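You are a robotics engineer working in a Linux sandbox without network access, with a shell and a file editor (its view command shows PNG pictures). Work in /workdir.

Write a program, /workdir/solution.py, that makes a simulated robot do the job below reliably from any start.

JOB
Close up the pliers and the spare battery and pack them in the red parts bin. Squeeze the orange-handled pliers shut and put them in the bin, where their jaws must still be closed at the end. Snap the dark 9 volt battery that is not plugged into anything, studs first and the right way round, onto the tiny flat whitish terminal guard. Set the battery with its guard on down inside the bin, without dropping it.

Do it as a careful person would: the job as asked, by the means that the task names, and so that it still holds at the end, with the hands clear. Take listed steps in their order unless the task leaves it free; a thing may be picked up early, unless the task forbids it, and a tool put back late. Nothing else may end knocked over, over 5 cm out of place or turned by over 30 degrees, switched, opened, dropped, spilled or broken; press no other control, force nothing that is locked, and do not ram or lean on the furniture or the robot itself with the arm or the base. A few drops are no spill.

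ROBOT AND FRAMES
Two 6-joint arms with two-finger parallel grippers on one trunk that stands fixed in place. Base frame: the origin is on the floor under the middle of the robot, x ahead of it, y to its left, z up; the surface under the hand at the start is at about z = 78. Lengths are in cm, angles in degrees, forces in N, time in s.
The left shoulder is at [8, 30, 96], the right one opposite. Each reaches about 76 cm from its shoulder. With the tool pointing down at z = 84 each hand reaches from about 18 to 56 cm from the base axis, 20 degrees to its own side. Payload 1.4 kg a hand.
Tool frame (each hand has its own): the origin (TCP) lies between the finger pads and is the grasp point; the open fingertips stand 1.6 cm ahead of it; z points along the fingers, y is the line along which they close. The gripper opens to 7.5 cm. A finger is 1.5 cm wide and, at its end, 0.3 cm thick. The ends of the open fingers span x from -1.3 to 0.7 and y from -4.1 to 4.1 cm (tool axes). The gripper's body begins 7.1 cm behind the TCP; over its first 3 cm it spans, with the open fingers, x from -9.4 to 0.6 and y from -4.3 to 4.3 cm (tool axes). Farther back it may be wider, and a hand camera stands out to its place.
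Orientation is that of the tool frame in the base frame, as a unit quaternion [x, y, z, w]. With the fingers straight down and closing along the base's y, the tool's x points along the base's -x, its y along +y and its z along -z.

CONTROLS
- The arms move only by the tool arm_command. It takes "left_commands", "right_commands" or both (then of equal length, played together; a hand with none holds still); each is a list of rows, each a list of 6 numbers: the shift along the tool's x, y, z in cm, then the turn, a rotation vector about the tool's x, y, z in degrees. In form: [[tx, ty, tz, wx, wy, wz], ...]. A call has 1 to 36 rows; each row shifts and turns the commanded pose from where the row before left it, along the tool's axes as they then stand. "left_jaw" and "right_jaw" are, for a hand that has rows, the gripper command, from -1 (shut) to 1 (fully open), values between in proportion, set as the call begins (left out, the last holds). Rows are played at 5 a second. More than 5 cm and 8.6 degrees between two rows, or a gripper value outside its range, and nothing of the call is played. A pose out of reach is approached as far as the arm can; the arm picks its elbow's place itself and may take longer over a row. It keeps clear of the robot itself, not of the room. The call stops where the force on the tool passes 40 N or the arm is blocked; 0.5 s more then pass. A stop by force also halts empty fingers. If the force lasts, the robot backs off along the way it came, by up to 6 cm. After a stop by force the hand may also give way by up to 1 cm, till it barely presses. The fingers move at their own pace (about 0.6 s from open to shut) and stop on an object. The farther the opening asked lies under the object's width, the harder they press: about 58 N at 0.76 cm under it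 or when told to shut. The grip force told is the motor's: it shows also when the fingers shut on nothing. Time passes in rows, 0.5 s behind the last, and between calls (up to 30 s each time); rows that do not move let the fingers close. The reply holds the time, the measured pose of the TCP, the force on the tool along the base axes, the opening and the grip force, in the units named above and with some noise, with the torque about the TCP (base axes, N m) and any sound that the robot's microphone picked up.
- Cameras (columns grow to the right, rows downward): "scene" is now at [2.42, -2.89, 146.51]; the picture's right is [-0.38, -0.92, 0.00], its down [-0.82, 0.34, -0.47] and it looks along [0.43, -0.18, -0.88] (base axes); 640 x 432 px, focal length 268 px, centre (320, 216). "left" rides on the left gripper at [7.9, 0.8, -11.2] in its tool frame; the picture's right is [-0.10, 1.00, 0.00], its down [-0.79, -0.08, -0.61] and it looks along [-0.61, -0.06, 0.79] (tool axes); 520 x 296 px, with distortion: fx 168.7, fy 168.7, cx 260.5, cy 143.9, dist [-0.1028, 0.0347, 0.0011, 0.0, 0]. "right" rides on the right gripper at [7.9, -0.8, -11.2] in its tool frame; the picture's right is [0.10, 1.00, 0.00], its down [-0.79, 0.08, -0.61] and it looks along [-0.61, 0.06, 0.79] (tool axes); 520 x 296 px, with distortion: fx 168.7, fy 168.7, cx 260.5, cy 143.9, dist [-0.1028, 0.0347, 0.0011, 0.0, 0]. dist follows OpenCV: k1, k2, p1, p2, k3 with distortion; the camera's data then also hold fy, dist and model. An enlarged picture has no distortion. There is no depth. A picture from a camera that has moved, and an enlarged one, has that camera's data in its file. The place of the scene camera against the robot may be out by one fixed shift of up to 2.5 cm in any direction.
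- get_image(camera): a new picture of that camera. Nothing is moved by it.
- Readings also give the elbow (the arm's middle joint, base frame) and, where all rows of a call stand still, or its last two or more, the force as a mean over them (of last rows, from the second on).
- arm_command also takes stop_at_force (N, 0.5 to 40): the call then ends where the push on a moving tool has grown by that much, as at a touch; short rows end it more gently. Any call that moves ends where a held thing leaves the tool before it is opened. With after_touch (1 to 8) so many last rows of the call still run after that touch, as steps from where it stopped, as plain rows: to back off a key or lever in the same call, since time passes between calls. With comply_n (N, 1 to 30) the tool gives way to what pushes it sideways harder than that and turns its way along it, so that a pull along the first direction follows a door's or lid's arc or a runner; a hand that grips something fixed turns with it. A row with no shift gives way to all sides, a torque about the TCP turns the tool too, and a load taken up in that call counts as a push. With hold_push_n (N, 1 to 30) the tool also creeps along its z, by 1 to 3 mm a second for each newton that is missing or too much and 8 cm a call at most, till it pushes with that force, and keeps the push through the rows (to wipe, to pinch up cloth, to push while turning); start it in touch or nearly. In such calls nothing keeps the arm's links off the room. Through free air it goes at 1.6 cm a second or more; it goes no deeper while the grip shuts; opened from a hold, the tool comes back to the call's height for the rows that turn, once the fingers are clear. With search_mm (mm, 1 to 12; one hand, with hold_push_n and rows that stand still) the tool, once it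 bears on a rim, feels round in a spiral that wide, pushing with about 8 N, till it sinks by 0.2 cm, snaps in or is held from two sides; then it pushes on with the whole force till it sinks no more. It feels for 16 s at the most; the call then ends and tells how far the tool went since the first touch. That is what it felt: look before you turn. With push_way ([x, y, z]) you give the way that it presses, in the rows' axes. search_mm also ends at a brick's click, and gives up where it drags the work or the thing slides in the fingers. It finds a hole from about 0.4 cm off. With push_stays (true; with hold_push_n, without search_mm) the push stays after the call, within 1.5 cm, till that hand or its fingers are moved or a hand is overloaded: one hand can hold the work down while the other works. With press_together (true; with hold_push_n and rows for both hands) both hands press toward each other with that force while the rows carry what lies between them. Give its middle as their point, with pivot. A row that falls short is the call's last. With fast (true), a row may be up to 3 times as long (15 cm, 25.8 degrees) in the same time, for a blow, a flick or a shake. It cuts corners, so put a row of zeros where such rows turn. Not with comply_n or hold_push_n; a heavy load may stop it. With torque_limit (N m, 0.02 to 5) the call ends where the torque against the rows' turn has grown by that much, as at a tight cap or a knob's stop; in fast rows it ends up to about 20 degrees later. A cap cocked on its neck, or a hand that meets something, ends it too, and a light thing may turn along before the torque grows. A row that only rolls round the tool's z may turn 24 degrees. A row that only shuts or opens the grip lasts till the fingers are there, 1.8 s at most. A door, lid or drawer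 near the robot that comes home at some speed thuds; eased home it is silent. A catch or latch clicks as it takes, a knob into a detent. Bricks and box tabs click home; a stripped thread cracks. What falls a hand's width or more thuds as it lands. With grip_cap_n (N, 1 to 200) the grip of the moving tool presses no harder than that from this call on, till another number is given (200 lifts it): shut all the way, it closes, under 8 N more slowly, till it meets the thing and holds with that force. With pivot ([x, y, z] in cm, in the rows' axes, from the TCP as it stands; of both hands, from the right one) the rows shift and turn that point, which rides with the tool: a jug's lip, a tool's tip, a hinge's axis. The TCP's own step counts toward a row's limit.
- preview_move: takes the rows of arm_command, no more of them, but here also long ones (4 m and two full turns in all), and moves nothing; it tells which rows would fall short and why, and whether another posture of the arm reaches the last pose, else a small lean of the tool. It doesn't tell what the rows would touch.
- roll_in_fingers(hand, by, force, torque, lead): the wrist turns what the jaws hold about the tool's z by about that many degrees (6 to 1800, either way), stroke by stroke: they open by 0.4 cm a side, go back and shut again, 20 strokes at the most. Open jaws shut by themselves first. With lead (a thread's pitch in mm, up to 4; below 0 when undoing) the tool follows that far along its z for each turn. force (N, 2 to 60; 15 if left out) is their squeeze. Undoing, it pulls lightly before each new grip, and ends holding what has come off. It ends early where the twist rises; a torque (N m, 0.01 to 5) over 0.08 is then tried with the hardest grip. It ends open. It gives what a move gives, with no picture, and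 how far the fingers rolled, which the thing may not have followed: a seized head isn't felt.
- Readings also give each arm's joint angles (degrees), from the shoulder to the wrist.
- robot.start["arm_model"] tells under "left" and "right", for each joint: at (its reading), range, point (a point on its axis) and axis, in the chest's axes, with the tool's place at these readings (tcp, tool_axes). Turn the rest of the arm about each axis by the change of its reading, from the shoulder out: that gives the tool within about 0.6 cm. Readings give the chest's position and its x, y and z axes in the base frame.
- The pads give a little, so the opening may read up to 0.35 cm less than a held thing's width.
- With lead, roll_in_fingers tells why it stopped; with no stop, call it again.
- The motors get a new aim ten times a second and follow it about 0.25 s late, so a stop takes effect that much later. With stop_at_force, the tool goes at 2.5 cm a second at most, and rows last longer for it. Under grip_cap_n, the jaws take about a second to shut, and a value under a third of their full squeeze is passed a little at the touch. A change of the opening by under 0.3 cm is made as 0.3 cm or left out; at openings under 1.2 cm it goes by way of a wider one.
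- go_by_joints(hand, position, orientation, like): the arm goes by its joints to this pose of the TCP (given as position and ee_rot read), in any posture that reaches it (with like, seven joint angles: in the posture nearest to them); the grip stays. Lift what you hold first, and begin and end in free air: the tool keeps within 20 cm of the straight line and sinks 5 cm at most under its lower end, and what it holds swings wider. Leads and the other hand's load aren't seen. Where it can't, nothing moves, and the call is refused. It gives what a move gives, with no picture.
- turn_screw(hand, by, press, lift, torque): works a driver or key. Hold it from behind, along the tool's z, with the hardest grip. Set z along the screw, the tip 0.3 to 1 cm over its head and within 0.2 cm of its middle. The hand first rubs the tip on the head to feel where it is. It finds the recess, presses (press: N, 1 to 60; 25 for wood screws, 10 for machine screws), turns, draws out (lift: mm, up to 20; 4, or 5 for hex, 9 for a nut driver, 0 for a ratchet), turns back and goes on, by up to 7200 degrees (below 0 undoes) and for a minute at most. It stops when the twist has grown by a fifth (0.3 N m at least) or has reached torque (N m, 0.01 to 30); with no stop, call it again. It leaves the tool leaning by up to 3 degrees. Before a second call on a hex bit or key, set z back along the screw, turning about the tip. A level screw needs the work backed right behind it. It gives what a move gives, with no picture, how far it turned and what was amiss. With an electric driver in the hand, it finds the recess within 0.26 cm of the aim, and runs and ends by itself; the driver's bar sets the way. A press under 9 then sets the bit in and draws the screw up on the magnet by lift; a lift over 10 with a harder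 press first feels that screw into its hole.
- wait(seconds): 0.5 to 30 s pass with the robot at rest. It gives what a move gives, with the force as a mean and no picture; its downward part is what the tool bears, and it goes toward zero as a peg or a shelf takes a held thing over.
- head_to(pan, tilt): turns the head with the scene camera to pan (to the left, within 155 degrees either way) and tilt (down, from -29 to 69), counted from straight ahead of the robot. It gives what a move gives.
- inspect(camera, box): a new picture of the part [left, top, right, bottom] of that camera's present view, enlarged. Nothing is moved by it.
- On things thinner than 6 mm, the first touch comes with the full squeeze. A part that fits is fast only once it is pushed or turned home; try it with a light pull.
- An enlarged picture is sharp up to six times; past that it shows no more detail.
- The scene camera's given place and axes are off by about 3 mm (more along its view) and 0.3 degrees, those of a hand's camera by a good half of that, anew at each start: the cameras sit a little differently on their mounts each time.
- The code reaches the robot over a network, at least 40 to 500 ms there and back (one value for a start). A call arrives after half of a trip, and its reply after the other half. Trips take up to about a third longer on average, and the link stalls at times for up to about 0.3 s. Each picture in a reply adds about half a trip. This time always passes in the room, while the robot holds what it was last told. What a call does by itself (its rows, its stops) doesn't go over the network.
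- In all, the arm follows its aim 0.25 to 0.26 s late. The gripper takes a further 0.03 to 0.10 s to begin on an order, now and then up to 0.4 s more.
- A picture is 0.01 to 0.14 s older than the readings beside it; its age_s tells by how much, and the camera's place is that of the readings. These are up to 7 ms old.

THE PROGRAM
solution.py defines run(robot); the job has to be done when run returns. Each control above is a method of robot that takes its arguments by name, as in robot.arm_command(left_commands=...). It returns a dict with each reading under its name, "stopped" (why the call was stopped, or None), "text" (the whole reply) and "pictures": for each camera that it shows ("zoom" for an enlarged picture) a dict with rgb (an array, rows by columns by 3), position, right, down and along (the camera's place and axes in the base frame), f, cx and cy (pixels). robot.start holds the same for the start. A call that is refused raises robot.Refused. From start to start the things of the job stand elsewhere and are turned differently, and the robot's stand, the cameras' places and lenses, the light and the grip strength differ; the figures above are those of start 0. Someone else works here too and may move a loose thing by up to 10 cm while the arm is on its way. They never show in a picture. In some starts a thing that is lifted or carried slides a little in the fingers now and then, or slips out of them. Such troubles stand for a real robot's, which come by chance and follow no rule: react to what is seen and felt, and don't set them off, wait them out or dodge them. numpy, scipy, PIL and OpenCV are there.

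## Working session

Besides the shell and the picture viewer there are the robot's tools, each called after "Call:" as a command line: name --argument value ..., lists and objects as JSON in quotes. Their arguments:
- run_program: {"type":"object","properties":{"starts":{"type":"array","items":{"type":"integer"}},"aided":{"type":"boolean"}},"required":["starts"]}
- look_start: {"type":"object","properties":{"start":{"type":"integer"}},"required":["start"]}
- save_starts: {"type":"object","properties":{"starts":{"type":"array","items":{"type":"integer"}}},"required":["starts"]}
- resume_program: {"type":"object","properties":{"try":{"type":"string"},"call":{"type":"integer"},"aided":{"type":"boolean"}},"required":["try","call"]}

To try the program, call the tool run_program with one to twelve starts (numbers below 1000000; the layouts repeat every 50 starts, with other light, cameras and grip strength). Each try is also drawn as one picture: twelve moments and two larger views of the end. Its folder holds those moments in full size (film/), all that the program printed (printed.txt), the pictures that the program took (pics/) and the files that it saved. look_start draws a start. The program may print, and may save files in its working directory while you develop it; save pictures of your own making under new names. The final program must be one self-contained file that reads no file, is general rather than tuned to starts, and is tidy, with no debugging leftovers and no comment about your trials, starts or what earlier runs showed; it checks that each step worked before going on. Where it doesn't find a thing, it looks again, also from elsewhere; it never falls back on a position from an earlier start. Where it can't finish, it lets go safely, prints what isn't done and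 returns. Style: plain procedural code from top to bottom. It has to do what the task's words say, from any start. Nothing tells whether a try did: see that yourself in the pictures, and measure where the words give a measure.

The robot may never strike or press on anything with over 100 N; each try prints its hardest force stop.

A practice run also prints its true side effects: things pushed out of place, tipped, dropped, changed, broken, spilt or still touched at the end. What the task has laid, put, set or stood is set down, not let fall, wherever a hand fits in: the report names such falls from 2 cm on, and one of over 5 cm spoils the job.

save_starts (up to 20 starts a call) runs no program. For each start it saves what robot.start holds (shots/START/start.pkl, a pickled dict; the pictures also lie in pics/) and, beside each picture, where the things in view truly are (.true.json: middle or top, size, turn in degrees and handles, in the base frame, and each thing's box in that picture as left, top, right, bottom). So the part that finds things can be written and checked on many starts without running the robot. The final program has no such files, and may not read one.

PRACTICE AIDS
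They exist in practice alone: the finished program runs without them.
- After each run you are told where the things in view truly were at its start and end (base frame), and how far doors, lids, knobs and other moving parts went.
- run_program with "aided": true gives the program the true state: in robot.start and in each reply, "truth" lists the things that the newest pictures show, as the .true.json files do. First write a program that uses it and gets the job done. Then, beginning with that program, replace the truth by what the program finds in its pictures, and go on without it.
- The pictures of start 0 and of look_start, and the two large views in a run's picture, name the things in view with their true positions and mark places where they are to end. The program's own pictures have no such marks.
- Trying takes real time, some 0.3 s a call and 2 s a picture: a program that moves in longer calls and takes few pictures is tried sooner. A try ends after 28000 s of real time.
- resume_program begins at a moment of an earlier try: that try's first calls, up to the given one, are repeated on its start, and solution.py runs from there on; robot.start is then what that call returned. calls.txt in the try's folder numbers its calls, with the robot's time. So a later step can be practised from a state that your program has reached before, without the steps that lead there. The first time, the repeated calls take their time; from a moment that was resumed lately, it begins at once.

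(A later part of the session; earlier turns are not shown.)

```bash
cd /workdir && cat build.sh && wc -l src/*.py dev.py && cat src/a_shapes.py src/b_plan.py
```

```text
#!/bin/bash
# ./build.sh        -> p.py (the program) and solution.py (program + dev hooks [+ experiment file])
# ./build.sh final  -> solution.py = the program alone
cd /workdir; cat src/*.py > p.py
if [ "$1" = final ]; then cp p.py solution.py; else cat p.py dev.py $1 > solution.py; fi
  237 src/a_shapes.py
  276 src/b_plan.py
  243 src/c_sight.py
  100 src/d_motion.py
   81 src/e_look.py
  180 src/f_job.py
   84 dev.py
 1201 total
"""Squeezes the pliers shut and packs them in the red bin, then snaps the spare battery onto its guard and packs it too.

Poses are 4 x 4 matrices in cm. The things are found by fitting their outlines to the pictures. The hands do not lie
quite where their readings say, so before each close move a hand's own camera is used to set its readings right.
"""
import functools
import itertools

import cv2
import numpy as np
from numpy.linalg import inv, norm
from scipy.spatial import ConvexHull
from scipy.spatial.transform import Rotation

TABLE = 78.0
FULL_GAP = 7.5
SIDE = {"left": 1, "right": -1}

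link = {}       # the robot and its newest readings
cameras = {}    # for each camera: its whole view; for a hand's camera, as seen from the tool
error = {}      # for each hand: the shift and turn from its reading to where it is seen to be
things = {}     # for each thing: its pose
state = {}      # what else is known of the things
held = {}       # the thing that is carried: its name, the hand, its pose in the tool frame and the fingers' gap
dice = np.random.default_rng(0)


class Trouble(Exception):
    """A step did not work."""


# ---------------------------------------------------------------- poses

def turn(axes, degrees):
    return Rotation.from_euler(axes, degrees, degrees=True).as_matrix()


def rotation(vector):
    return Rotation.from_rotvec(vector, degrees=True).as_matrix()


def rotation_vector(axes):
    return Rotation.from_matrix(axes).as_rotvec(degrees=True)


def frame(place=(0, 0, 0), axes=np.eye(3)):
    place, axes = np.asarray(place, float), np.asarray(axes)
    pose = np.zeros(np.broadcast_shapes(place.shape[:-1], axes.shape[:-2]) + (4, 4))
    pose[..., :3, :3], pose[..., :3, 3], pose[..., 3, 3] = axes, place, 1
    return pose


def apply(pose, points):
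    points = np.asarray(points, float)
    if points.ndim == 1:
        return pose[..., :3, :3] @ points + pose[..., :3, 3]
    return points @ np.swapaxes(pose[..., :3, :3], -1, -2) + pose[..., None, :3, 3]


def moved(pose, shift):
    return frame(pose[..., :3, 3] + shift, pose[..., :3, :3])


def raised(pose, height):
    return moved(pose, np.multiply.outer(height, (0, 0, 1)))


def turned(pose, axes, about):
    return frame(about - axes @ about, axes) @ pose


def squared(pose, way, about):
    """The pose, turned till the nearest of its axes lies along the way."""
    shares = way @ pose[:3, :3]
    nearest = abs(shares).argmax()
    return turned(pose, Rotation.align_vectors(way, pose[:3, nearest] * np.sign(shares[nearest]))[0].as_matrix(), about)


def difference(pose, other):
    """The shift and the rotation vector that lead from one pose to the other."""
    return other[..., :3, 3] - pose[..., :3, 3], rotation_vector(other[..., :3, :3] @ inv(pose[..., :3, :3]))


def between(pose, other, share):
    shift, angle = difference(pose, other)
    return frame(pose[:3, 3] + np.multiply.outer(share, shift), rotation(np.multiply.outer(share, angle)) @ pose[:3, :3])


def pointing(yaw, pitch=0.0):
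    """Tool axes with the fingers down, the hand's camera looking toward yaw, the fingers swung that way by pitch."""
    return turn("z", yaw) @ np.diag([-1.0, 1, -1]) @ turn("y", -pitch)


# ---------------------------------------------------------------- shapes

GREY, RED, DARK, GRIP, GRIP_ON_RED = range(5)       # the colour cue that sets a piece off from its surroundings
CUES = np.array([(-0.5, -0.5, 1), (1, -1.6, 0.3), (-0.33, -0.33, -0.33), (0, -1, 0), (0, 1, 0)], "f4") / 255
CIRCLE = [(np.cos(a), np.sin(a)) for a in np.arange(16) * np.pi / 8]
BIN_FLOOR = 0.4
GUARD_TOP = 0.4
STUD_PITCH = 0.635
PLIERS_OPEN = 30


def block(xs, ys, zs):
    return np.array(list(itertools.product(xs, ys, zs)), float)


def rounded_block(xs, ys, zs, radius):
    corners = block(xs, ys, zs)
    signs = np.sign(corners - corners.mean(0))
    ways = block((0, 1), (0, 1), (0, 1))[1:]
    ways /= norm(ways, axis=1)[:, None]
    return (corners[:, None] + signs[:, None] * (ways - 1) * radius).reshape(-1, 3)


def disc(x, y, radius, zs):
    return np.array([(x + radius * c, y + radius * s, z) for c, s in CIRCLE for z in zs])


def piece(corners, cue=None, spacing=0.5):
    """A convex piece. Each point along its edges comes with the edge's way and the normals of the two faces there."""
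    hull = ConvexHull(corners)
    normals, edges = hull.equations[:, :3], []
    for k, face in enumerate(hull.simplices):
        for i, other in enumerate(hull.neighbors[k]):
            if k < other and normals[k] @ normals[other] < 0.9999:
                a, b = corners[np.delete(face, i)]
                count = round(norm(b - a) / spacing)
                edges += [(a + (b - a) * (j + 0.5) / count, (b - a) / norm(b - a), normals[k], normals[other]) for j in range(count)]
    return {"corners": corners[hull.vertices], "planes": np.unique(hull.equations.round(5), axis=0),
            "edges": np.reshape(edges, (-1, 4, 3)), "cue": cue}


def shape(pieces, spacing=1.0):
    """A body made of convex pieces, with points spread over it about that far apart."""
    points = np.vstack([part["corners"] for part in pieces] + [part["edges"][:, 0] for part in pieces])
    outermost = (points @ block(*[(-1, 0, 1)] * 3).T).argmax(0)
    points = points[np.union1d(outermost, np.unique(np.round(points / spacing * 2), axis=0, return_index=True)[1])]
    drawn = [part for part in pieces if part["cue"] is not None] or pieces
    return {"pieces": pieces, "points": points, "middle": (points.min(0) + points.max(0)) / 2, "size": norm(np.ptp(points, axis=0)),
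            "edges": np.vstack([part["edges"] for part in drawn]),
            "cues": np.concatenate([[part["cue"]] * len(part["edges"]) for part in drawn])}


@functools.cache
def pliers_shape(opening, face):
    """Origin under the pivot, x toward the jaws. The curved handle lies toward +y, or with face -1 toward -y."""
    curved = [(-0.6, 1.3, 2.5), (-1.7, 0.35, 3.35), (-2.8, 0.35, 3.42), (-4.6, 1.2, 3.48), (-7, 1.52, 3.92), (-10, 1.72, 4.18),
              (-12, 1.75, 3.92), (-13.3, 1.65, 3.5), (-14.05, 1.9, 3.0), (-14.35, 2.3, 2.55)]
    straight = [(-1.6, 1.1, 2.3), (-2, 0.65, 2.9), (-3.2, 0.27, 3.24), (-5.3, 0.58, 2.67), (-11.5, 0.27, 2.6), (-13.5, 0.42, 2.44),
                (-14.7, 0.65, 2.2), (-15.2, 1.0, 1.85), (-15.4, 1.3, 1.55)]
    jaw = np.array([(x, y, z) for x, y in [(0.5, -1.55), (2, -1.5), (4, -1.15), (5.95, -0.5), (5.95, 0), (0.5, 0)] for z in (0.45, 1.35)])
    pieces = [piece(disc(0, 0, 1.25, (0.3, 1.5)))]
    for sections, side in ((curved, face), (straight, -face)):
        rings = [[(x, (inner + outer + (outer - inner) * c) / 2, 0.9 + min(0.4 * (outer - inner), 0.9) * s) for c, s in CIRCLE]
                 for x, inner, outer in sections]
        half = [(np.array(a + b), GRIP) for a, b in zip(rings, rings[1:])] + [(jaw, GREY), (block((-1.7, 0.2), (0, 1.6), (0.6, 1.2)), None)]
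        pieces += [piece(corners * [1, side, 1] @ turn("z", side * opening / 2), cue, 0.4) for corners, cue in half]
    return shape(pieces, 2.0)


@functools.cache
def bin_shape():
    """Origin under the middle, the low front wall toward -y."""
    pieces = []
    for xs, ys, height in (((-1, -0.96), (-1, 1), 12.5), ((0.96, 1), (-1, 1), 12.5), ((-1, 1), (0.96, 1), 12.5),
                           ((-1, 1), (-1, -0.97), 6.15), ((-1, 1), (-1, 1), BIN_FLOOR)):
        corners = block(xs, ys, (0, height))
        corners[:, :2] *= [7.0, 11.3] + corners[:, 2:] * 0.036
        pieces.append(piece(corners, RED, 0.4))
    return shape(pieces)


def guard_plate(top):
    return piece(rounded_block((-1.5, 1.5), (-1, 1), (top - GUARD_TOP, top), 0.04), GREY, 0.08)


@functools.cache
def guard_shape():
    """Origin under the middle, the ring toward +x and the small stud toward -x."""
    return shape([guard_plate(GUARD_TOP), piece(block((-1, 1), (-0.35, 0.35), (0.3, 0.6)))])


@functools.cache
def battery_shape(guarded):
    """Origin between the ends of the studs, the small one toward +x; the case has a grey band at that end."""
    pieces = [piece(rounded_block((-1.3, 1.3), (-0.85, 0.85), (0.25, 4.65), 0.1), GREY, 0.1),
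              piece(block((-1.26, 1.26), (-0.83, 0.83), (1.2, 4.6)), DARK, 0.1), piece(block((-1, 0.9), (-0.35, 0.35), (0, 0.3)))]
    return shape(pieces + [guard_plate(0)] * guarded)


def shape_of(name):
    if name == "pliers":
        return pliers_shape(state["opening"], state["face"])
    if name == "battery":
        return battery_shape(state["guarded"])
    return bin_shape() if name == "bin" else guard_shape()


def hand_shape(hand, gap):
    return gripper_shape(SIDE[hand], round(gap * 5) / 5)


@functools.cache
def gripper_shape(side, gap):
    """In the tool frame: the fingers, the gripper's body, the wrist, the camera and its stalk."""
    tip = block((-0.8, 0.6), (0, 0.3), (1.6,))
    middle = np.array([(0.7, 0, -1.5), (-3.4, 0, -1.5), (-3.4, 0.6, -1.5), (0.7, 0.9, -1.5)])
    root = block((-9.5, 0.8), (0, 2.3), (-5.3, -7.1))
    parts = [(np.vstack(pair) + [0, gap / 2, 0]) * [1, way, 1] for pair in ((tip, middle), (middle, root)) for way in (1, -1)]
    parts += [block((-9.6, 0.8), (-4.3, 4.3), (-8.5, -5.8)), block((-9.4, -7), (-1.5, 1.5), (-11.3, -8.5)),
              disc(-4.4, 0, 3, (-8.5, -21))[np.arange(32) % 4 < 2],
              block((-1.1, 1.1), (-1.1, 1.1), (-1.1, 1.1)) @ turn("y", 38) + [8.7, 0.85 * side, -12.0],
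              np.vstack([block((x,), (y - 0.4, y + 0.4), (-12.3, -11.4)) for x, y in ((-1.5, 0), (7.5, 0.8 * side))])]
    return shape([piece(corners, spacing=1.0) for corners in parts])


def middle_of(name, pose):
    return apply(pose, shape_of(name)["middle"])


def lowest(poses, points):
    return (poses[..., 2, :3] @ points.T).min(-1) + poses[..., 2, 3]


def resting(name, poses, floor=TABLE):
    return raised(poses, floor - lowest(poses, shape_of(name)["points"]))


def in_bin(name, pose):
    return name != "bin" and "bin" in things and (abs(apply(inv(things["bin"]), middle_of(name, pose))[:2]) < (7, 11.3)).all()


def levelled(name, pose):
    """The nearest pose in which the thing rests on one of its sides."""
    return resting(name, squared(pose, (0, 0, 1), middle_of(name, pose)), TABLE + BIN_FLOOR * in_bin(name, pose))


# ---------------------------------------------------------------- the arms

UPPER_ARM, FOREARM, ELBOW_STRAIGHT, WRIST, HAND, OFFSET = 26.4, 25.23, 13.76, 7.4, 16.63, 4.4
LEVEL_TOOL = np.array([[0, 0, 1.0], [0, 1, 0], [-1, 0, 0]])


def shoulder(hand):
    return np.array([6.0, 30 * SIDE[hand], 96])


def as_seen(hand, pose):
    shift, axes = error[hand]
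    return frame(pose[..., :3, 3] + shift, axes @ pose[..., :3, :3])


def as_read(hand, pose):
    shift, axes = error[hand]
    return frame(pose[..., :3, 3] - shift, axes.T @ pose[..., :3, :3])


def reading(hand):
    return frame(link[hand + "_position"], Rotation.from_quat(link[hand + "_ee_rot"]).as_matrix())


def tool(hand):
    return as_seen(hand, reading(hand))


def gap_of(hand):
    return link[hand + "_finger_gap"]


def joints(hand, poses):
    """The six joint angles for tool poses, and how many degrees they keep from the arm's limits."""
    poses = as_read(hand, poses.reshape(-1, 4, 4))
    wrist = apply(poses, (-OFFSET, 0, -HAND)) - shoulder(hand)
    swing = np.degrees(np.arctan2(wrist[:, 1], wrist[:, 0]))
    axes = turn("z", -swing[:, None]) @ poses[:, :3, :3]
    dip, slant = np.arctan2(-axes[:, 2, 2], axes[:, 0, 2]), np.arcsin(np.clip(axes[:, 1, 2], -1, 1))
    out = np.hypot(wrist[:, 0], wrist[:, 1]) - 2 - WRIST * np.cos(dip)
    up = wrist[:, 2] + WRIST * np.sin(dip)
    span = np.hypot(out, up)
    bend = np.arccos(np.clip((span ** 2 - UPPER_ARM ** 2 - FOREARM ** 2) / (2 * UPPER_ARM * FOREARM), -1, 1))
    lean = 90 - np.degrees(np.arctan2(up, out) + np.arctan2(FOREARM * np.sin(bend), UPPER_ARM + FOREARM * np.cos(bend)))
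    elbow = np.degrees(bend) + ELBOW_STRAIGHT
    dip, slant = np.degrees(dip), np.degrees(slant)
    rest = np.swapaxes(turn("YZ", np.c_[dip, slant]) @ LEVEL_TOOL, 1, 2) @ axes
    q = np.c_[swing, lean, elbow, dip - lean - elbow + 90, slant, np.degrees(np.arctan2(rest[:, 1, 0], rest[:, 0, 0]))]
    slack = [(UPPER_ARM + FOREARM - span) * 6, lean + 40, 165 - elbow, 88 - abs(q[:, 3]), 80 - abs(slant), 118 - abs(q[:, 5])]
    return q, np.min(slack, axis=0)


def tool_poses(hand, q):
    """The tool poses for rows of joint angles."""
    swing, lean, elbow, flex, slant, roll = q.reshape(-1, 6).T
    dip = lean + elbow - 90 + flex
    falls = np.radians([lean - 90, lean + elbow - 90 - ELBOW_STRAIGHT, dip])
    lengths = np.array([UPPER_ARM, FOREARM, WRIST])
    out, up = 2 + lengths @ np.cos(falls), -lengths @ np.sin(falls)
    wrist = shoulder(hand) + np.c_[out * np.cos(np.radians(swing)), out * np.sin(np.radians(swing)), up]
    axes = turn("ZYZ", np.c_[swing, dip, slant]) @ LEVEL_TOOL @ turn("z", roll[:, None])
    return as_seen(hand, frame(wrist + axes @ [OFFSET, 0, HAND], axes))


def parked(hand):
    """Out of the head's view and the other arm's way, with the hand's camera toward the middle of the table."""
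    return as_seen(hand, frame((36, 38 * SIDE[hand], 99), pointing(-45 * SIDE[hand], 35)))


def other_hand(hand):
    return "left" if hand == "right" else "right"


# ---------------------------------------------------------------- room to move

AMPLE = 3.0         # cm of room that are as good as any more
HOVER = 4.0         # cm above its goal from which a hand goes straight down
PLAY_TO_GRIP, PLAY_TO_LEAVE = 1.6, 0.7      # cm by which the fingers stand wider than the thing
BIN_WALLS = [((-7.5, -11.75, 0), (-6.9, 11.75, 12.5)), ((6.9, -11.75, 0), (7.5, 11.75, 12.5)),
             ((-7.5, 11.0, 0), (7.5, 11.75, 12.5)), ((-7.5, 10.4, 10.5), (7.5, 11.75, 12.5)),
             ((-7.5, -11.75, 0), (7.5, -11.05, 6.2))]


def boxes_of(name, pose):
    """Boxes (pose, low corner, high corner) that enclose a thing."""
    if name == "bin":
        return [(pose, low, high) for low, high in BIN_WALLS]
    if name == "pliers":
        boxes = []
        for side, length, width in ((state["face"], 14.4, 4.2), (-state["face"], 15.4, 3.0)):
            half = pose @ frame(axes=turn("z", -side * state["opening"] / 2))
            for corners in (block((-length, -0.5), (0, side * width), (0, 1.8)), block((-0.5, 6), (0, -side * 1.6), (0, 1.4))):
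                boxes.append((half, corners.min(0), corners.max(0)))
        return boxes
    return [(pose, shape_of(name)["points"].min(0), shape_of(name)["points"].max(0))]


def obstacles(hand, *left_out):
    boxes = [box for name, pose in things.items() if name not in left_out for box in boxes_of(name, pose)]
    return boxes + [(parked(other_hand(hand)), (-13, -8, -35), (12, 8, 3))]


def distance(poses, points, boxes):
    """For each pose, how near the points that ride with it come to the boxes."""
    poses = poses.reshape(-1, 4, 4)
    near = np.full(len(poses), 2 * AMPLE)
    points = np.vstack([points.T, np.ones(len(points))]).astype("f4")
    bounds = block(*zip(points[:3].min(1), points[:3].max(1)))
    for pose, low, high in boxes:
        local = inv(moved(pose, pose[:3, :3] @ np.add(low, high) / 2)) @ poses
        half = (np.subtract(high, low) / 2).astype("f4")
        around = apply(local, bounds)
        close = np.flatnonzero((np.maximum(around.min(1), -around.max(1)) - half).max(1) < near)
        for some in np.array_split(close, len(close) // 100 + 1):
            out = abs(local[some, :3].astype("f4") @ points) - half[:, None]
            gaps = np.sqrt((np.maximum(out, 0) ** 2).sum(1)) + np.minimum(out.max(1), 0)
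            near[some] = np.minimum(near[some], gaps.min(1))
    return near


def slack_as_room(slack):
    return (slack - 1) / 4


def room_to_work(hand, poses, gap, boxes):
    """The room that the hand has at these poses and above them; only its fingertips may come near the table."""
    points = hand_shape(hand, gap)["points"]
    poses = np.concatenate([poses, raised(poses, HOVER / 2)])
    room = np.minimum(lowest(poses, points[points[:, 2] < -3]) - TABLE, slack_as_room(joints(hand, poses)[1]))
    room[room > -2] = np.minimum(room[room > -2], distance(poses[room > -2], points, boxes))
    return np.minimum(room.reshape(2, -1).min(0), AMPLE)


def room_to_pass(hand, poses):
    """The room that the hand and its load have at these poses."""
    points = hand_shape(hand, gap_of(hand))["points"]
    if held:
        points = np.vstack([points, apply(held["pose"], shape_of(held["name"])["points"])])
    return np.minimum(distance(poses, points, obstacles(hand, held.get("name"))), lowest(poses, points) - TABLE + 0.5)


def route(hand, goal):
    """A way for the hand: even moves of the joints through two turning points, which are shifted till there is room."""
    ends = np.array([tool(hand), goal])
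    first, last = joints(hand, ends)[0]
    stations = np.r_[np.linspace(0, 1, 8, endpoint=False), np.linspace(1, 2, 14, endpoint=False), np.linspace(2, 3, 9)]
    tries = np.zeros((32, 2, 6))
    tries[:, :, 2] = list(itertools.product((0, 4, 8, 12), repeat=2)) * 2
    outward = ends[:, :3, 3] - shoulder(hand)
    tries[16:, :, 3:] = np.cross(outward / norm(outward, axis=1)[:, None], (0, 0, 1.5)) * tries[16:, :, 2:3]
    for spread in np.geomspace(3, 0.4, 14):
        offsets = tries.reshape(-1, 6)
        around = np.tile(ends, (len(tries), 1, 1))
        q, slack = joints(hand, frame(around[:, :3, 3] + offsets[:, :3], rotation(offsets[:, 3:]) @ around[:, :3, :3]))
        corners = np.concatenate([np.tile(first, (len(tries), 1, 1)), q.reshape(-1, 2, 6), np.tile(last, (len(tries), 1, 1))], 1)
        poses = tool_poses(hand, blend(stations) @ corners)
        room = np.c_[room_to_pass(hand, poses).reshape(len(tries), -1), slack_as_room(slack).reshape(-1, 2)]
        tight = np.exp(-2 * np.maximum(room, 0)) - 4 * np.minimum(room, 0)
        cost = tight[:, 1:].max(1) + 3 * tight.mean(1) + 0.001 * norm(tries * [1, 1, 1, 0.4, 0.4, 0.4], axis=2).sum(1)
        best = cost.argmin()
        way, least = corners[best], room[best, 2:].min()
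        if least > AMPLE - 0.5:
            break
        changes = dice.normal(size=tries.shape) * (dice.random(tries.shape) < 0.3) * [1, 1, 1, 3, 3, 2] * spread
        tries = tries[best] + changes * (np.arange(len(tries)) > 0)[:, None, None]
    return tool_poses(hand, blend(np.linspace(0, 3, 601)) @ way), least


def blend(stations):
    return np.maximum(1 - abs(stations[:, None] - np.arange(4)), 0)


# ---------------------------------------------------------------- where to grip and where to put

def grips_of(name):
    """Ways to grip a thing: the hand, the tool's pose in the thing's frame, the width between the fingers and a dislike."""
    if name == "jaws":
        holds = [((ahead, 0, 0.9), 0.8, yaw, 4.2, (4.2 - ahead) / 4) for ahead in (4.2, 3.2) for yaw in (0, 180)]
    elif name == "pliers":
        holds = [((-4, 0.1 * state["face"], 0.9), 0.9, yaw, 6.5, 0) for yaw in (0, 180)]
    elif name == "guard":
        holds = [((0, 0, 0.2), 1.4, yaw + skew, 2 + yaw % 180 / 90 + abs(skew) / 20, abs(skew) / 60)
                 for yaw in range(0, 360, 90) for skew in (-20, 0, 20)]
    else:
        holds = [((0, 0, 3.85), 0.85, yaw, 2.6 if yaw % 180 else 1.7, 0) for yaw in range(0, 360, 90)]
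    return [(hand, frame(point - pointing(yaw, pitch) @ (-0.1, 0, depth), pointing(yaw, pitch)), width, dislike + abs(pitch - 15) / 200)
            for hand in SIDE for point, depth, yaw, width, dislike in holds for pitch in range(-20, 51, 10)]


def present_grip():
    return [(held["hand"], inv(held["pose"]), held["gap"], 0)] if held else []


def on_floor(poses, floor=TABLE):
    """The tool poses, raised where the fingertips would lie under the floor."""
    return raised(poses, np.maximum(floor - lowest(poses, block((-0.8, 0.6), (0,), (1.6,))), 0))


def rooms(name, poses, grips, left_out=(), play=PLAY_TO_GRIP):
    """The room for each grip (rows) with the thing at each of the poses (columns), and the fingers open by so much more."""
    boxes = {hand: obstacles(hand, name, *left_out) for hand in {grip[0] for grip in grips}}
    return np.array([room_to_work(hand, on_floor(poses @ grip), min(width + play, FULL_GAP), boxes[hand])
                     for hand, grip, width, _ in grips])


def goals_in_bin(name):
    """For each grip the best pose that is found for the thing on the bin's floor, with its room there and a dislike."""
    body, boxes, goals = shape_of(name), obstacles("left", name), []
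    spread, steepest = ((2, 0.1, 6, 15, 2), 33) if name == "pliers" else ((3, 5, 60, 6, 6), 13)
    for grip in grips_of(name) + present_grip():
        tries = dice.normal(size=(120, 5)) * spread + np.outer(dice.choice((-90, 90), 120), (0, 0, 1, 0, 0))
        for shrink in np.geomspace(0.6, 0.1, 9):
            poses = frame(np.clip(tries[:, :3], (-5, -9, 0), (5, 9, 0)), turn("ZXY", tries[:, 2:])) @ frame(-body["middle"])
            poses = resting(name, things["bin"] @ poses, TABLE + BIN_FLOOR)
            tilt = norm(tries[:, 3:], axis=1)
            room, dislike = distance(poses, body["points"], boxes) + 0.3, 0.3 * (tilt / steepest) ** 2 + np.maximum(tilt - steepest, 0)
            worth = enough(np.minimum(rooms(name, poses, [grip], play=PLAY_TO_LEAVE)[0], room)) - dislike
            best = np.argsort(-worth)[:4]
            if worth[best[0]] < -60 * shrink:
                break
            tries = np.vstack([tries[best], np.repeat(tries[best], 12, axis=0) + dice.normal(size=(48, 5)) * spread * shrink])
        goals.append((poses[best[0]], room[best[0]], dislike[best[0]]))
    return [np.array(column) for column in zip(*goals)]


def free_around(points):
    """How much free table there is around the places under the points."""
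    cells = np.clip(np.round((points[..., :2] - GRID[0, 0, :2]) * 4).astype(int), 0, np.array(GRID.shape[:2]) - 1)
    return state["free"][cells[..., 0], cells[..., 1]]


def goals_on_table(name):
    """Poses for the thing on free table, with the room that it has there and a dislike."""
    places = GRID[::12, ::12][state["free"][::12, ::12] > 3.5]
    places = places[norm(places[:, :2] - (38, 0), axis=1).argsort()[:80]]
    turns = frame(axes=turn("z", np.arange(0, 360, 30.0)[:, None])) @ frame(-shape_of(name)["middle"])
    poses = resting(name, (frame(places)[:, None] @ turns).reshape(-1, 4, 4))
    poses = poses[free_around(apply(poses, shape_of(name)["points"])).min(1) > 1]
    room = distance(poses, shape_of(name)["points"], obstacles("left", name))
    dislike = norm(middle_of(name, poses) - middle_of(name, things[name]), axis=1) / 200
    return poses[room > 2], room[room > 2], dislike[room > 2]


def choose(name, goals, left_out=()):
    """The hand, grip, width and pose for the next move of a thing toward one of the goals, and whether that ends there.

    Where no grip has room both here and at a goal, the move ends on the table, where the thing can be gripped anew.
    """
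    poses, room, dislike = goals
    grips = grips_of(name)
    now = present_grip() or grips
    grudges, grudge_now = (np.array([grip[3:] for grip in some]) for some in (grips, now))
    here = np.full((1, 1), AMPLE) if held else rooms(name, things[name][None], grips)
    there = np.minimum(rooms(name, poses, now, left_out, PLAY_TO_LEAVE), room)
    worth = enough(here) + enough(there) - dislike - grudge_now
    grip, goal = np.unravel_index(worth.argmax(), worth.shape)
    best, least, move = worth[grip, goal], min(here[grip, 0], there[grip, goal]), (*now[grip][:3], poses[goal], True)
    if least < 1.5:
        stops, _, farther = goals_on_table(name)
        at_stop = rooms(name, stops, grips)
        at_goal = np.minimum(rooms(name, poses, grips, left_out, PLAY_TO_LEAVE), room) if held else there
        onward = (enough(at_stop) + (enough(at_goal) - dislike).max(1)[:, None] - grudges).max(0)
        worth = enough(here) + enough(rooms(name, stops, now) if held else at_stop) - grudge_now + onward - farther - 0.25
        grip, stop = np.unravel_index(worth.argmax(), worth.shape)
        if worth[grip, stop] > best:
            best, move = worth[grip, stop], (*now[grip][:3], stops[stop], False)
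    if best < enough(0) - 2:
        raise Trouble(f"no hand has room to move the {name}")
    return move


def enough(room):
    """What so much room is worth: the first centimetre counts most."""
    return -1.5 * np.exp(-np.maximum(room, 0)) + 9 * np.minimum(room, 0)
```

```bash
cd /workdir && cat src/c_sight.py src/d_motion.py
```

```text
# ---------------------------------------------------------------- pictures

GRID = block(np.arange(12, 84, 0.25), np.arange(-60, 60, 0.25), (TABLE,)).reshape(288, 480, 3)
ON_TABLE = np.eye(3)
HALF_TURN = frame(axes=turn("z", 180))


def as_view(picture, correction):
    pose = frame(picture["position"], Rotation.from_matrix(np.c_[picture["right"], picture["down"], picture["along"]]).as_matrix())
    return {"rgb": picture["rgb"], "pose": correction @ pose, "f": picture["f"], "centre": np.array([picture["cx"], picture["cy"]])}


def project(view, points):
    local = (points - view["pose"][:3, 3]) @ view["pose"][:3, :3]
    return view["centre"] + view["f"] * local[..., :2] / np.maximum(local[..., 2:], 0.1)


def whole_view(camera):
    return cameras[camera] if camera == "scene" else dict(cameras[camera], pose=tool(camera) @ cameras[camera]["pose"])


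def picture(camera, points, margin=0.0):
    """An enlarged picture of the part of the view in which the points lie, with so many cm around them."""
    whole = whole_view(camera)
    size = np.array(whole["rgb"].shape[1::-1])
    pixels = np.clip(project(whole, points), 0, size)
    extent = np.ptp(pixels, axis=0) + 2 * margin * whole["f"] / norm(points - whole["pose"][:3, 3], axis=1).min()
    half = size / 2 * np.clip((extent / size).max(), 1 / 6, 1)
    middle = np.clip((pixels.min(0) + pixels.max(0)) / 2, half, size - half)
    box = [int(round(value)) for value in np.r_[middle - half, middle + half]]
    correction = frame((0, 0, state["head error"])) if camera == "scene" else tool(camera) @ inv(reading(camera))
    return dict(as_view(link["robot"].inspect(camera=camera, box=box)["pictures"]["zoom"], correction), camera=camera)


def picture_of(camera, name, margin):
    return picture(camera, apply(things[name], shape_of(name)["points"]), margin)


def pierced(eye, points, pose, planes, margin=0.0, beyond=False):
    """Whether the lines of sight to the points pass through a convex piece, before the points or also beyond them."""
    normals = planes[:, :3] @ pose[:3, :3].T
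    outside = normals @ (eye - pose[:3, 3]) + planes[:, 3] - margin
    rates = (points - eye) @ normals.T + 1e-9
    crossings = -outside / rates
    enter, leave = np.where(rates < 0, crossings, 0).max(1), np.where(rates > 0, crossings, 9).min(1)
    return np.maximum(enter, 0) < (leave if beyond else np.minimum(leave, 1 - 0.6 / norm(points - eye, axis=1)))


def outline(view, name, pose, body=None):
    """The points of a thing's outline that the view shows, the ways out of the outline there and their colour cues."""
    body = body or shape_of(name)
    eye = view["pose"][:3, 3]
    points, ways, first, second = (body["edges"] @ pose[:3, :3].T).transpose(1, 0, 2)
    points = points + pose[:3, 3]
    rays = points - eye
    out = np.cross(rays, ways)
    pixels = project(view, points)
    keep = ((rays * first).sum(1) * (rays * second).sum(1) < 0) & (norm(out, axis=1) > 0.3 * norm(rays, axis=1))
    keep &= (pixels > 4).all(1) & (pixels < np.array(view["rgb"].shape[1::-1]) - 5).all(1)
    out = out[keep] * (np.sign((out * (first + second)).sum(1)) / (norm(out, axis=1) + 1e-9))[keep, None]
    points, cues = points[keep], body["cues"][keep].astype(int)
    hidden = np.any([pierced(eye, points + 0.05 * out, pose, part["planes"], beyond=True) for part in body["pieces"]], 0) & (cues != DARK)
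    for other in set(things) - {name}:
        for part in shape_of(other)["pieces"]:
            hidden |= pierced(eye, points, things[other], part["planes"], 0.2, beyond=other != "bin")
            if other == "bin" and name == "pliers":
                cues[(cues == GRIP) & pierced(eye, points, things[other], part["planes"], beyond=True)] = GRIP_ON_RED
    if view["camera"] != "scene":
        for part in hand_shape(view["camera"], gap_of(view["camera"]))["pieces"][:5]:
            hidden |= pierced(eye, points, tool(view["camera"]), part["planes"], 0.2, beyond=True)
    return points[~hidden], out[~hidden], cues[~hidden]


def across(view, out):
    """The outline's normals in the picture."""
    normals = out @ view["pose"][:3, :2]
    return normals / norm(normals, axis=1)[:, None]


def contrast(view, blur, pixels, normals, cues):
    """How much each point's cue falls from inside to outside, at each of its places in the picture."""
    result = np.zeros(pixels.shape[:2], "f4")
    for cue in np.unique(cues):
        if (cue, blur) not in view:
            smooth = cv2.GaussianBlur(view["rgb"] @ CUES[cue], (0, 0), blur)
            view[cue, blur] = np.dstack([cv2.Sobel(smooth, -1, way, 1 - way, ksize=1) for way in (1, 0)]) * (-1.25 * blur)
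        slopes = cv2.remap(view[cue, blur], pixels[cues == cue].astype("f4"), None, cv2.INTER_LINEAR)
        result[cues == cue] = (slopes * normals[cues == cue, None]).sum(2)
    return result


def pixels_per_cm(view, name, pose):
    return view["f"] / norm(middle_of(name, pose) - view["pose"][:3, 3])


def search(view, name, poses, reach, axes=ON_TABLE):
    """Slides the thing from each of the poses along the first two axes. Gives how well its outline fits at best, and where."""
    scale = pixels_per_cm(view, name, poses[0])
    step = max(2 / scale, reach / 14)
    shifts = block(*[np.arange(-(reach // step), reach // step + 1) * step] * 2, (0,)) @ axes.T
    best = -1, poses[0]
    for pose in poses:
        points, out, cues = outline(view, name, pose)
        if len(points) > 20:
            points, out, cues = (values[::len(points) // 70 + 1] for values in (points, out, cues))
            falls = contrast(view, min(round(step * scale), 8), project(view, points[:, None] + shifts), across(view, out), cues)
            scores = np.clip(falls, -0.03, 0.12).mean(0)
            if scores.max() > best[0]:
                best = scores.max(), moved(pose, shifts[scores.argmax()])
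    return best


def fit(view, name, pose, spread, prior=None, axes=ON_TABLE):
    """Pulls the outline onto the picture's edges. Gives the share of it that then lies on an edge, and the pose.

    spread tells how far the pose may be from the prior along the axes and about them, in cm and degrees.
    """
    prior, stiffness = pose if prior is None else prior, np.array(spread, float) ** -2
    extent = min(shape_of(name)["size"] * pixels_per_cm(view, name, pose), 500)
    leeway = max(1.5, extent / 125)
    for span in np.geomspace(max(extent / 16, 6), 2 * leeway, 8):
        points, out, cues = outline(view, name, pose)
        if len(points) < 25:
            return 0.0, pose
        normals, trials = across(view, out), np.linspace(-span, span, 41)
        falls = contrast(view, 1.2 if span < 10 else 2, project(view, points)[:, None] + normals[:, None] * trials[:, None], normals, cues)
        best = (falls * (1 - 0.4 * (trials / span) ** 2)).argmax(1)
        peaks = falls[np.arange(len(points)), best]
        lobes = np.maximum(falls - 0.6 * peaks[:, None], 0) * (abs(trials - trials[best, None]) < 3)
        offsets = lobes @ trials / (lobes.sum(1) + 1e-9)
        middle = middle_of(name, pose)
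        gains = view["f"] / ((points - view["pose"][:3, 3]) @ view["pose"][:3, 2]) / norm(out @ view["pose"][:3, :2], axis=1)
        effects = gains[:, None] * np.c_[out @ axes, np.radians(np.cross(points - middle, out) @ axes)]
        away = np.r_[(middle - middle_of(name, prior)) @ axes, difference(prior, pose)[1] @ axes]
        change, noise = np.zeros(6), span / 4
        for _ in range(6):
            weights = np.clip(peaks / 0.1, 0, 1) ** 2 / (1 + ((offsets - effects @ change) / noise) ** 2) ** 2 / noise ** 2 / 4
            change = np.linalg.solve(effects.T * weights @ effects + np.diag(stiffness), effects.T * weights @ offsets - stiffness * away)
        pose = moved(turned(pose, rotation(axes @ change[3:]), middle), axes @ change[:3])
    return np.mean((abs(offsets - effects @ change) < leeway) & (peaks > 0.03)), pose


def spun(name, pose, angles, axis=(0, 0, 1)):
    return [turned(pose, rotation(np.multiply(axis, angle)), middle_of(name, pose)) for angle in angles]


# ---------------------------------------------------------------- finding the things

def from_above(view, height):
    """Maps over the table's grid, at that height, of where the view shows each colour."""
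    rgb = cv2.remap(view["rgb"], project(view, GRID + (0, 0, height)).astype("f4"), None, cv2.INTER_LINEAR) + 6.0
    red, green, blue = rgb.transpose(2, 0, 1)
    wood = np.median(rgb[(red > 1.15 * green) & (red < 1.9 * green) & (green > 1.35 * blue)], axis=0)
    shown = rgb.sum(2) > 18
    red, green, blue = np.log(rgb / wood).transpose(2, 0, 1)
    warm, cool = red - green, blue - green
    return {"wood": (abs(warm) < 0.25) & (cool < 0.4) & (red > -0.8), "bin": warm > 0.3,
            "pliers": (warm > 0.3) & (cool < 0.4) & (red > 0), "battery": (red < -0.75) & (warm < 0.25) & shown,
            "guard": (blue > 0.55) & (cool > 0.4) & (warm < 0)}


def blurred(mask, cm):
    return cv2.GaussianBlur(mask.astype("f4"), (0, 0), cm * 4)


def likely_places(view, name):
    """Places where the view shows a patch of the thing's colour and size that is no other known thing, the likeliest first."""
    height, size = {"bin": (6, 6), "pliers": (1, 4), "battery": (2.3, 1), "guard": (0.3, 0.8)}[name]
    colours = from_above(view, height)
    score = blurred(colours[name], size)
    if name in ("battery", "guard"):
        score -= 1.5 * blurred(~colours["wood"] & ~colours["bin"], 3)
    peaks = (score == cv2.dilate(score, np.ones((8 * int(size + 1) + 1,) * 2))) & (score > 0.03)
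    places = GRID[peaks][np.argsort(GRID[peaks][:, 0] / 200 - score[peaks])]
    known = [(things[other], shape_of(other)) for other in set(things) - {"bin"}]
    for pose, body in known + [(tool(hand), hand_shape(hand, gap_of(hand))) for hand in SIDE if name != "bin"]:
        for part in body["pieces"][:5 if body["size"] > 25 else None]:
            places = places[~pierced(view["pose"][:3, 3], places + (0, 0, height), pose, part["planes"], 0.5, beyond=True)]
    return places[:3]


def fit_opening(view, pose, spread):
    """Fits the pliers with openings near the one believed, and keeps the best."""
    trials = []
    for state["opening"] in range(max(state["opening"] - 6, 0), min(state["opening"] + 6, PLIERS_OPEN) + 1, 3):
        trials.append((*fit(view, "pliers", pose, spread), state["opening"]))
    share, pose, state["opening"] = max(trials, key=lambda trial: trial[0] - trial[2] / 300)
    return share, pose


def find(view, name):
    """Looks closely at the likely places for a thing, and keeps its pose if its outline fits at one of them."""
    things.pop(name, None)
    forms = [(state["opening"], state["face"], side) for side in ((0, 0), (90, 0), (0, 90), (180, 0))[:4 if name == "battery" else 1]]
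    if name == "pliers":
        forms = [(opening, face, (0, 0)) for opening in (PLIERS_OPEN, PLIERS_OPEN // 2, 0) for face in (1, -1)]
    for place in likely_places(view, name):
        reach = {"bin": 5, "pliers": 5, "battery": 2, "guard": 1}[name]
        close = picture(view["camera"], place + block((0,), (0,), (0, 9 if name == "bin" else 2)), shape_of(name)["size"] / 2 + reach)
        trials = []
        for state["opening"], state["face"], side in forms:
            pose = levelled(name, frame(place, turn("xy", side)) @ frame(-shape_of(name)["middle"]))
            angles = range(-180, 0 if reach < 5 and 90 not in side else 180, 10 if reach < 5 else 6)
            pose = search(close, name, spun(name, pose, angles), reach)[1]
            trials.append((*fit(close, name, pose, (3, 3, 1.5 if name == "bin" else 0.3, 0.5, 0.5, 8)), state["opening"], state["face"]))
        share, pose, state["opening"], state["face"] = max(trials, key=lambda trial: trial[0])
        if name == "pliers":
            share, pose = fit_opening(close, pose, (1, 1, 0.3, 0.5, 0.5, 4))
        if share > 0.6:
            if name == "bin" and view["camera"] == "scene":
                state["head error"] += TABLE - pose[2, 3]
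            things[name] = levelled(name, pose)
            if name == "guard":
                find_ring(close)
            return


def face_on(view, pose, height, half=(1.3, 0.7)):
    """The brightness over a thing's face at that height of its frame, 20 cells to the cm, with its x along the rows."""
    cells = block(np.linspace(-half[0], half[0], round(40 * half[0]) + 1), np.linspace(-half[1], half[1], round(40 * half[1]) + 1), (height,))
    pixels = project(view, apply(pose, cells)).astype("f4").reshape(round(40 * half[0]) + 1, -1, 2)
    return cv2.remap(view["rgb"].mean(2, dtype="f4"), pixels, None, cv2.INTER_LINEAR)


def find_ring(view):
    """Turns the guard's frame so that its ring, which casts more shade than its small stud, lies toward +x."""
    face = face_on(view, things["guard"], GUARD_TOP + 0.1)
    shade = np.maximum(np.median(face) - face, 0) ** 2
    if shade[:len(face) // 2].sum() > shade[len(face) // 2:].sum():
        things["guard"] = things["guard"] @ HALF_TURN


def map_free_table(view):
    """Keeps, for each place on the grid, how far it is from the table's edge and from all that is not part of the job."""
    wood = cv2.morphologyEx(from_above(view, 0)["wood"].astype("u1"), cv2.MORPH_OPEN, np.ones((9, 9)))
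    top = cv2.fillConvexPoly(np.zeros_like(wood), cv2.convexHull(cv2.findNonZero(wood)), 1)
    free = cv2.morphologyEx(wood, cv2.MORPH_CLOSE, np.ones((3, 3))).ravel() > 0
    for name in set(things) - {"bin"}:
        for part in shape_of(name)["pieces"]:
            free[~free] = pierced(view["pose"][:3, 3], GRID.reshape(-1, 3)[~free], things[name], part["planes"], 1.5, beyond=True)
    state["free"] = cv2.distanceTransform(free.reshape(top.shape) * top, cv2.DIST_L2, 5) / 4


# ---------------------------------------------------------------- moving

def note(reply):
    link.update({"heard": None}, **reply)
    if held:
        things[held["name"]] = tool(held["hand"]) @ held["pose"]


def apart(pose, other):
    """How far apart poses are, in cm, with 2.5 degrees counted as a cm."""
    shift, angle = difference(pose, other)
    return np.maximum(norm(shift, axis=-1), norm(angle, axis=-1) / 2.5)


def command(hand, poses):
    """Moves the hand's aim by the steps from where the hand is through the poses."""
    way = [reading(hand)]
    for pose in as_read(hand, np.reshape(poses, (-1, 4, 4))):
        count = int(apart(way[-1], pose) / 3) + 1
        way += list(between(way[-1], pose, np.arange(1, count + 1) / count))
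    steps = inv(way[:-1]) @ way[1:]
    note(link["robot"].arm_command(**{hand + "_commands": np.c_[steps[:, :3, 3], rotation_vector(steps[:, :3, :3])].tolist()}))
    if held.get("hand") == hand and gap_of(hand) < held["gap"] - 1:
        raise Trouble(f"the {held.pop('name')} slipped out of the fingers")
    if link["stopped"]:
        raise Trouble(link["stopped"])


def set_gap(hand, gap, force=200):
    note(link["robot"].arm_command(**{hand + "_commands": [[0.0] * 6], hand + "_jaw": 2 * gap / FULL_GAP - 1}, grip_cap_n=force))
    note(link["robot"].wait(seconds=0.5))


def follow(hand, path, carefully):
    """Goes along a path; carefully, in short steps that each make good what the last fell short, and no further if it is held up."""
    length = np.r_[0, np.cumsum(apart(path[:-1], path[1:]))]
    step, rows = (0.5, 2) if carefully else (2, 7)
    marks = path[np.searchsorted(length, np.linspace(0, length[-1], int(length[-1] / step) + 2)[1:] - 1e-6)]
    lag = np.zeros(3)
    for i in range(0, len(marks), rows):
        command(hand, marks[i:i + rows])
        lag += marks[i:i + rows][-1, :3, 3] - tool(hand)[:3, 3]
        if carefully and norm(lag) > 2.8:
            command(hand, moved(tool(hand), -lag))
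            raise Trouble(f"the {hand} hand was held up")


def settle(hand, goal):
    for _ in range(4):
        if apart(tool(hand), goal) > 0.15:
            command(hand, between(tool(hand), goal, 0.8))


def rise(hand, height=HOVER):
    follow(hand, raised(tool(hand), np.linspace(0, height, 50)), carefully=True)


def lower(hand, goal, beyond=0.0):
    """Goes straight down to the goal, or so far beyond it, unless the hand meets something. Gives its height over the goal."""
    stalled, limit = 0.0, 2.0
    while (height := tool(hand)[2, 3] - goal[2, 3]) > 0.07 - beyond:
        step = min(0.5 if height > 1.5 else 0.25, height + beyond)
        command(hand, raised(between(tool(hand), raised(goal, height), 0.7), -step))
        sunk = height - (tool(hand)[2, 3] - goal[2, 3])
        stalled, limit = (0.0, 0.7) if sunk > max(0.5 * step, 0.08) else (stalled + step - sunk, limit)
        if stalled > limit:
            command(hand, raised(tool(hand), stalled))
            break
    return tool(hand)[2, 3] - goal[2, 3]


def travel(hand, goal):
    """Takes the hand to the goal. Before a tight last stretch it looks anew; it gives up there if its load has slid."""
    for last_stretch in (False, True):
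        path, least = route(hand, goal)
        room = room_to_pass(hand, path[::10])
        if least < min(room[0], 0) - 0.5:
            raise Trouble(f"the {hand} hand has no free way")
        roomy = np.flatnonzero(room > 2) * 10
        start, end = (len(path), len(path)) if last_stretch or not len(roomy) else (roomy[0], roomy[-1] + 1)
        if start > 0:
            follow(hand, path[:start + 1], carefully=True)
        if end > start + 1:
            follow(hand, path[start:end], carefully=False)
        if end == len(path):
            break
        settle(hand, path[end - 1])
        sight_bin(hand)
        if held.get("hand") == hand and check_grip() > 0.5:
            return False
    settle(hand, goal)
    return True


def park(*hands):
    for hand in hands:
        if apart(tool(hand), parked(hand)) > 4:
            travel(hand, parked(hand))
```

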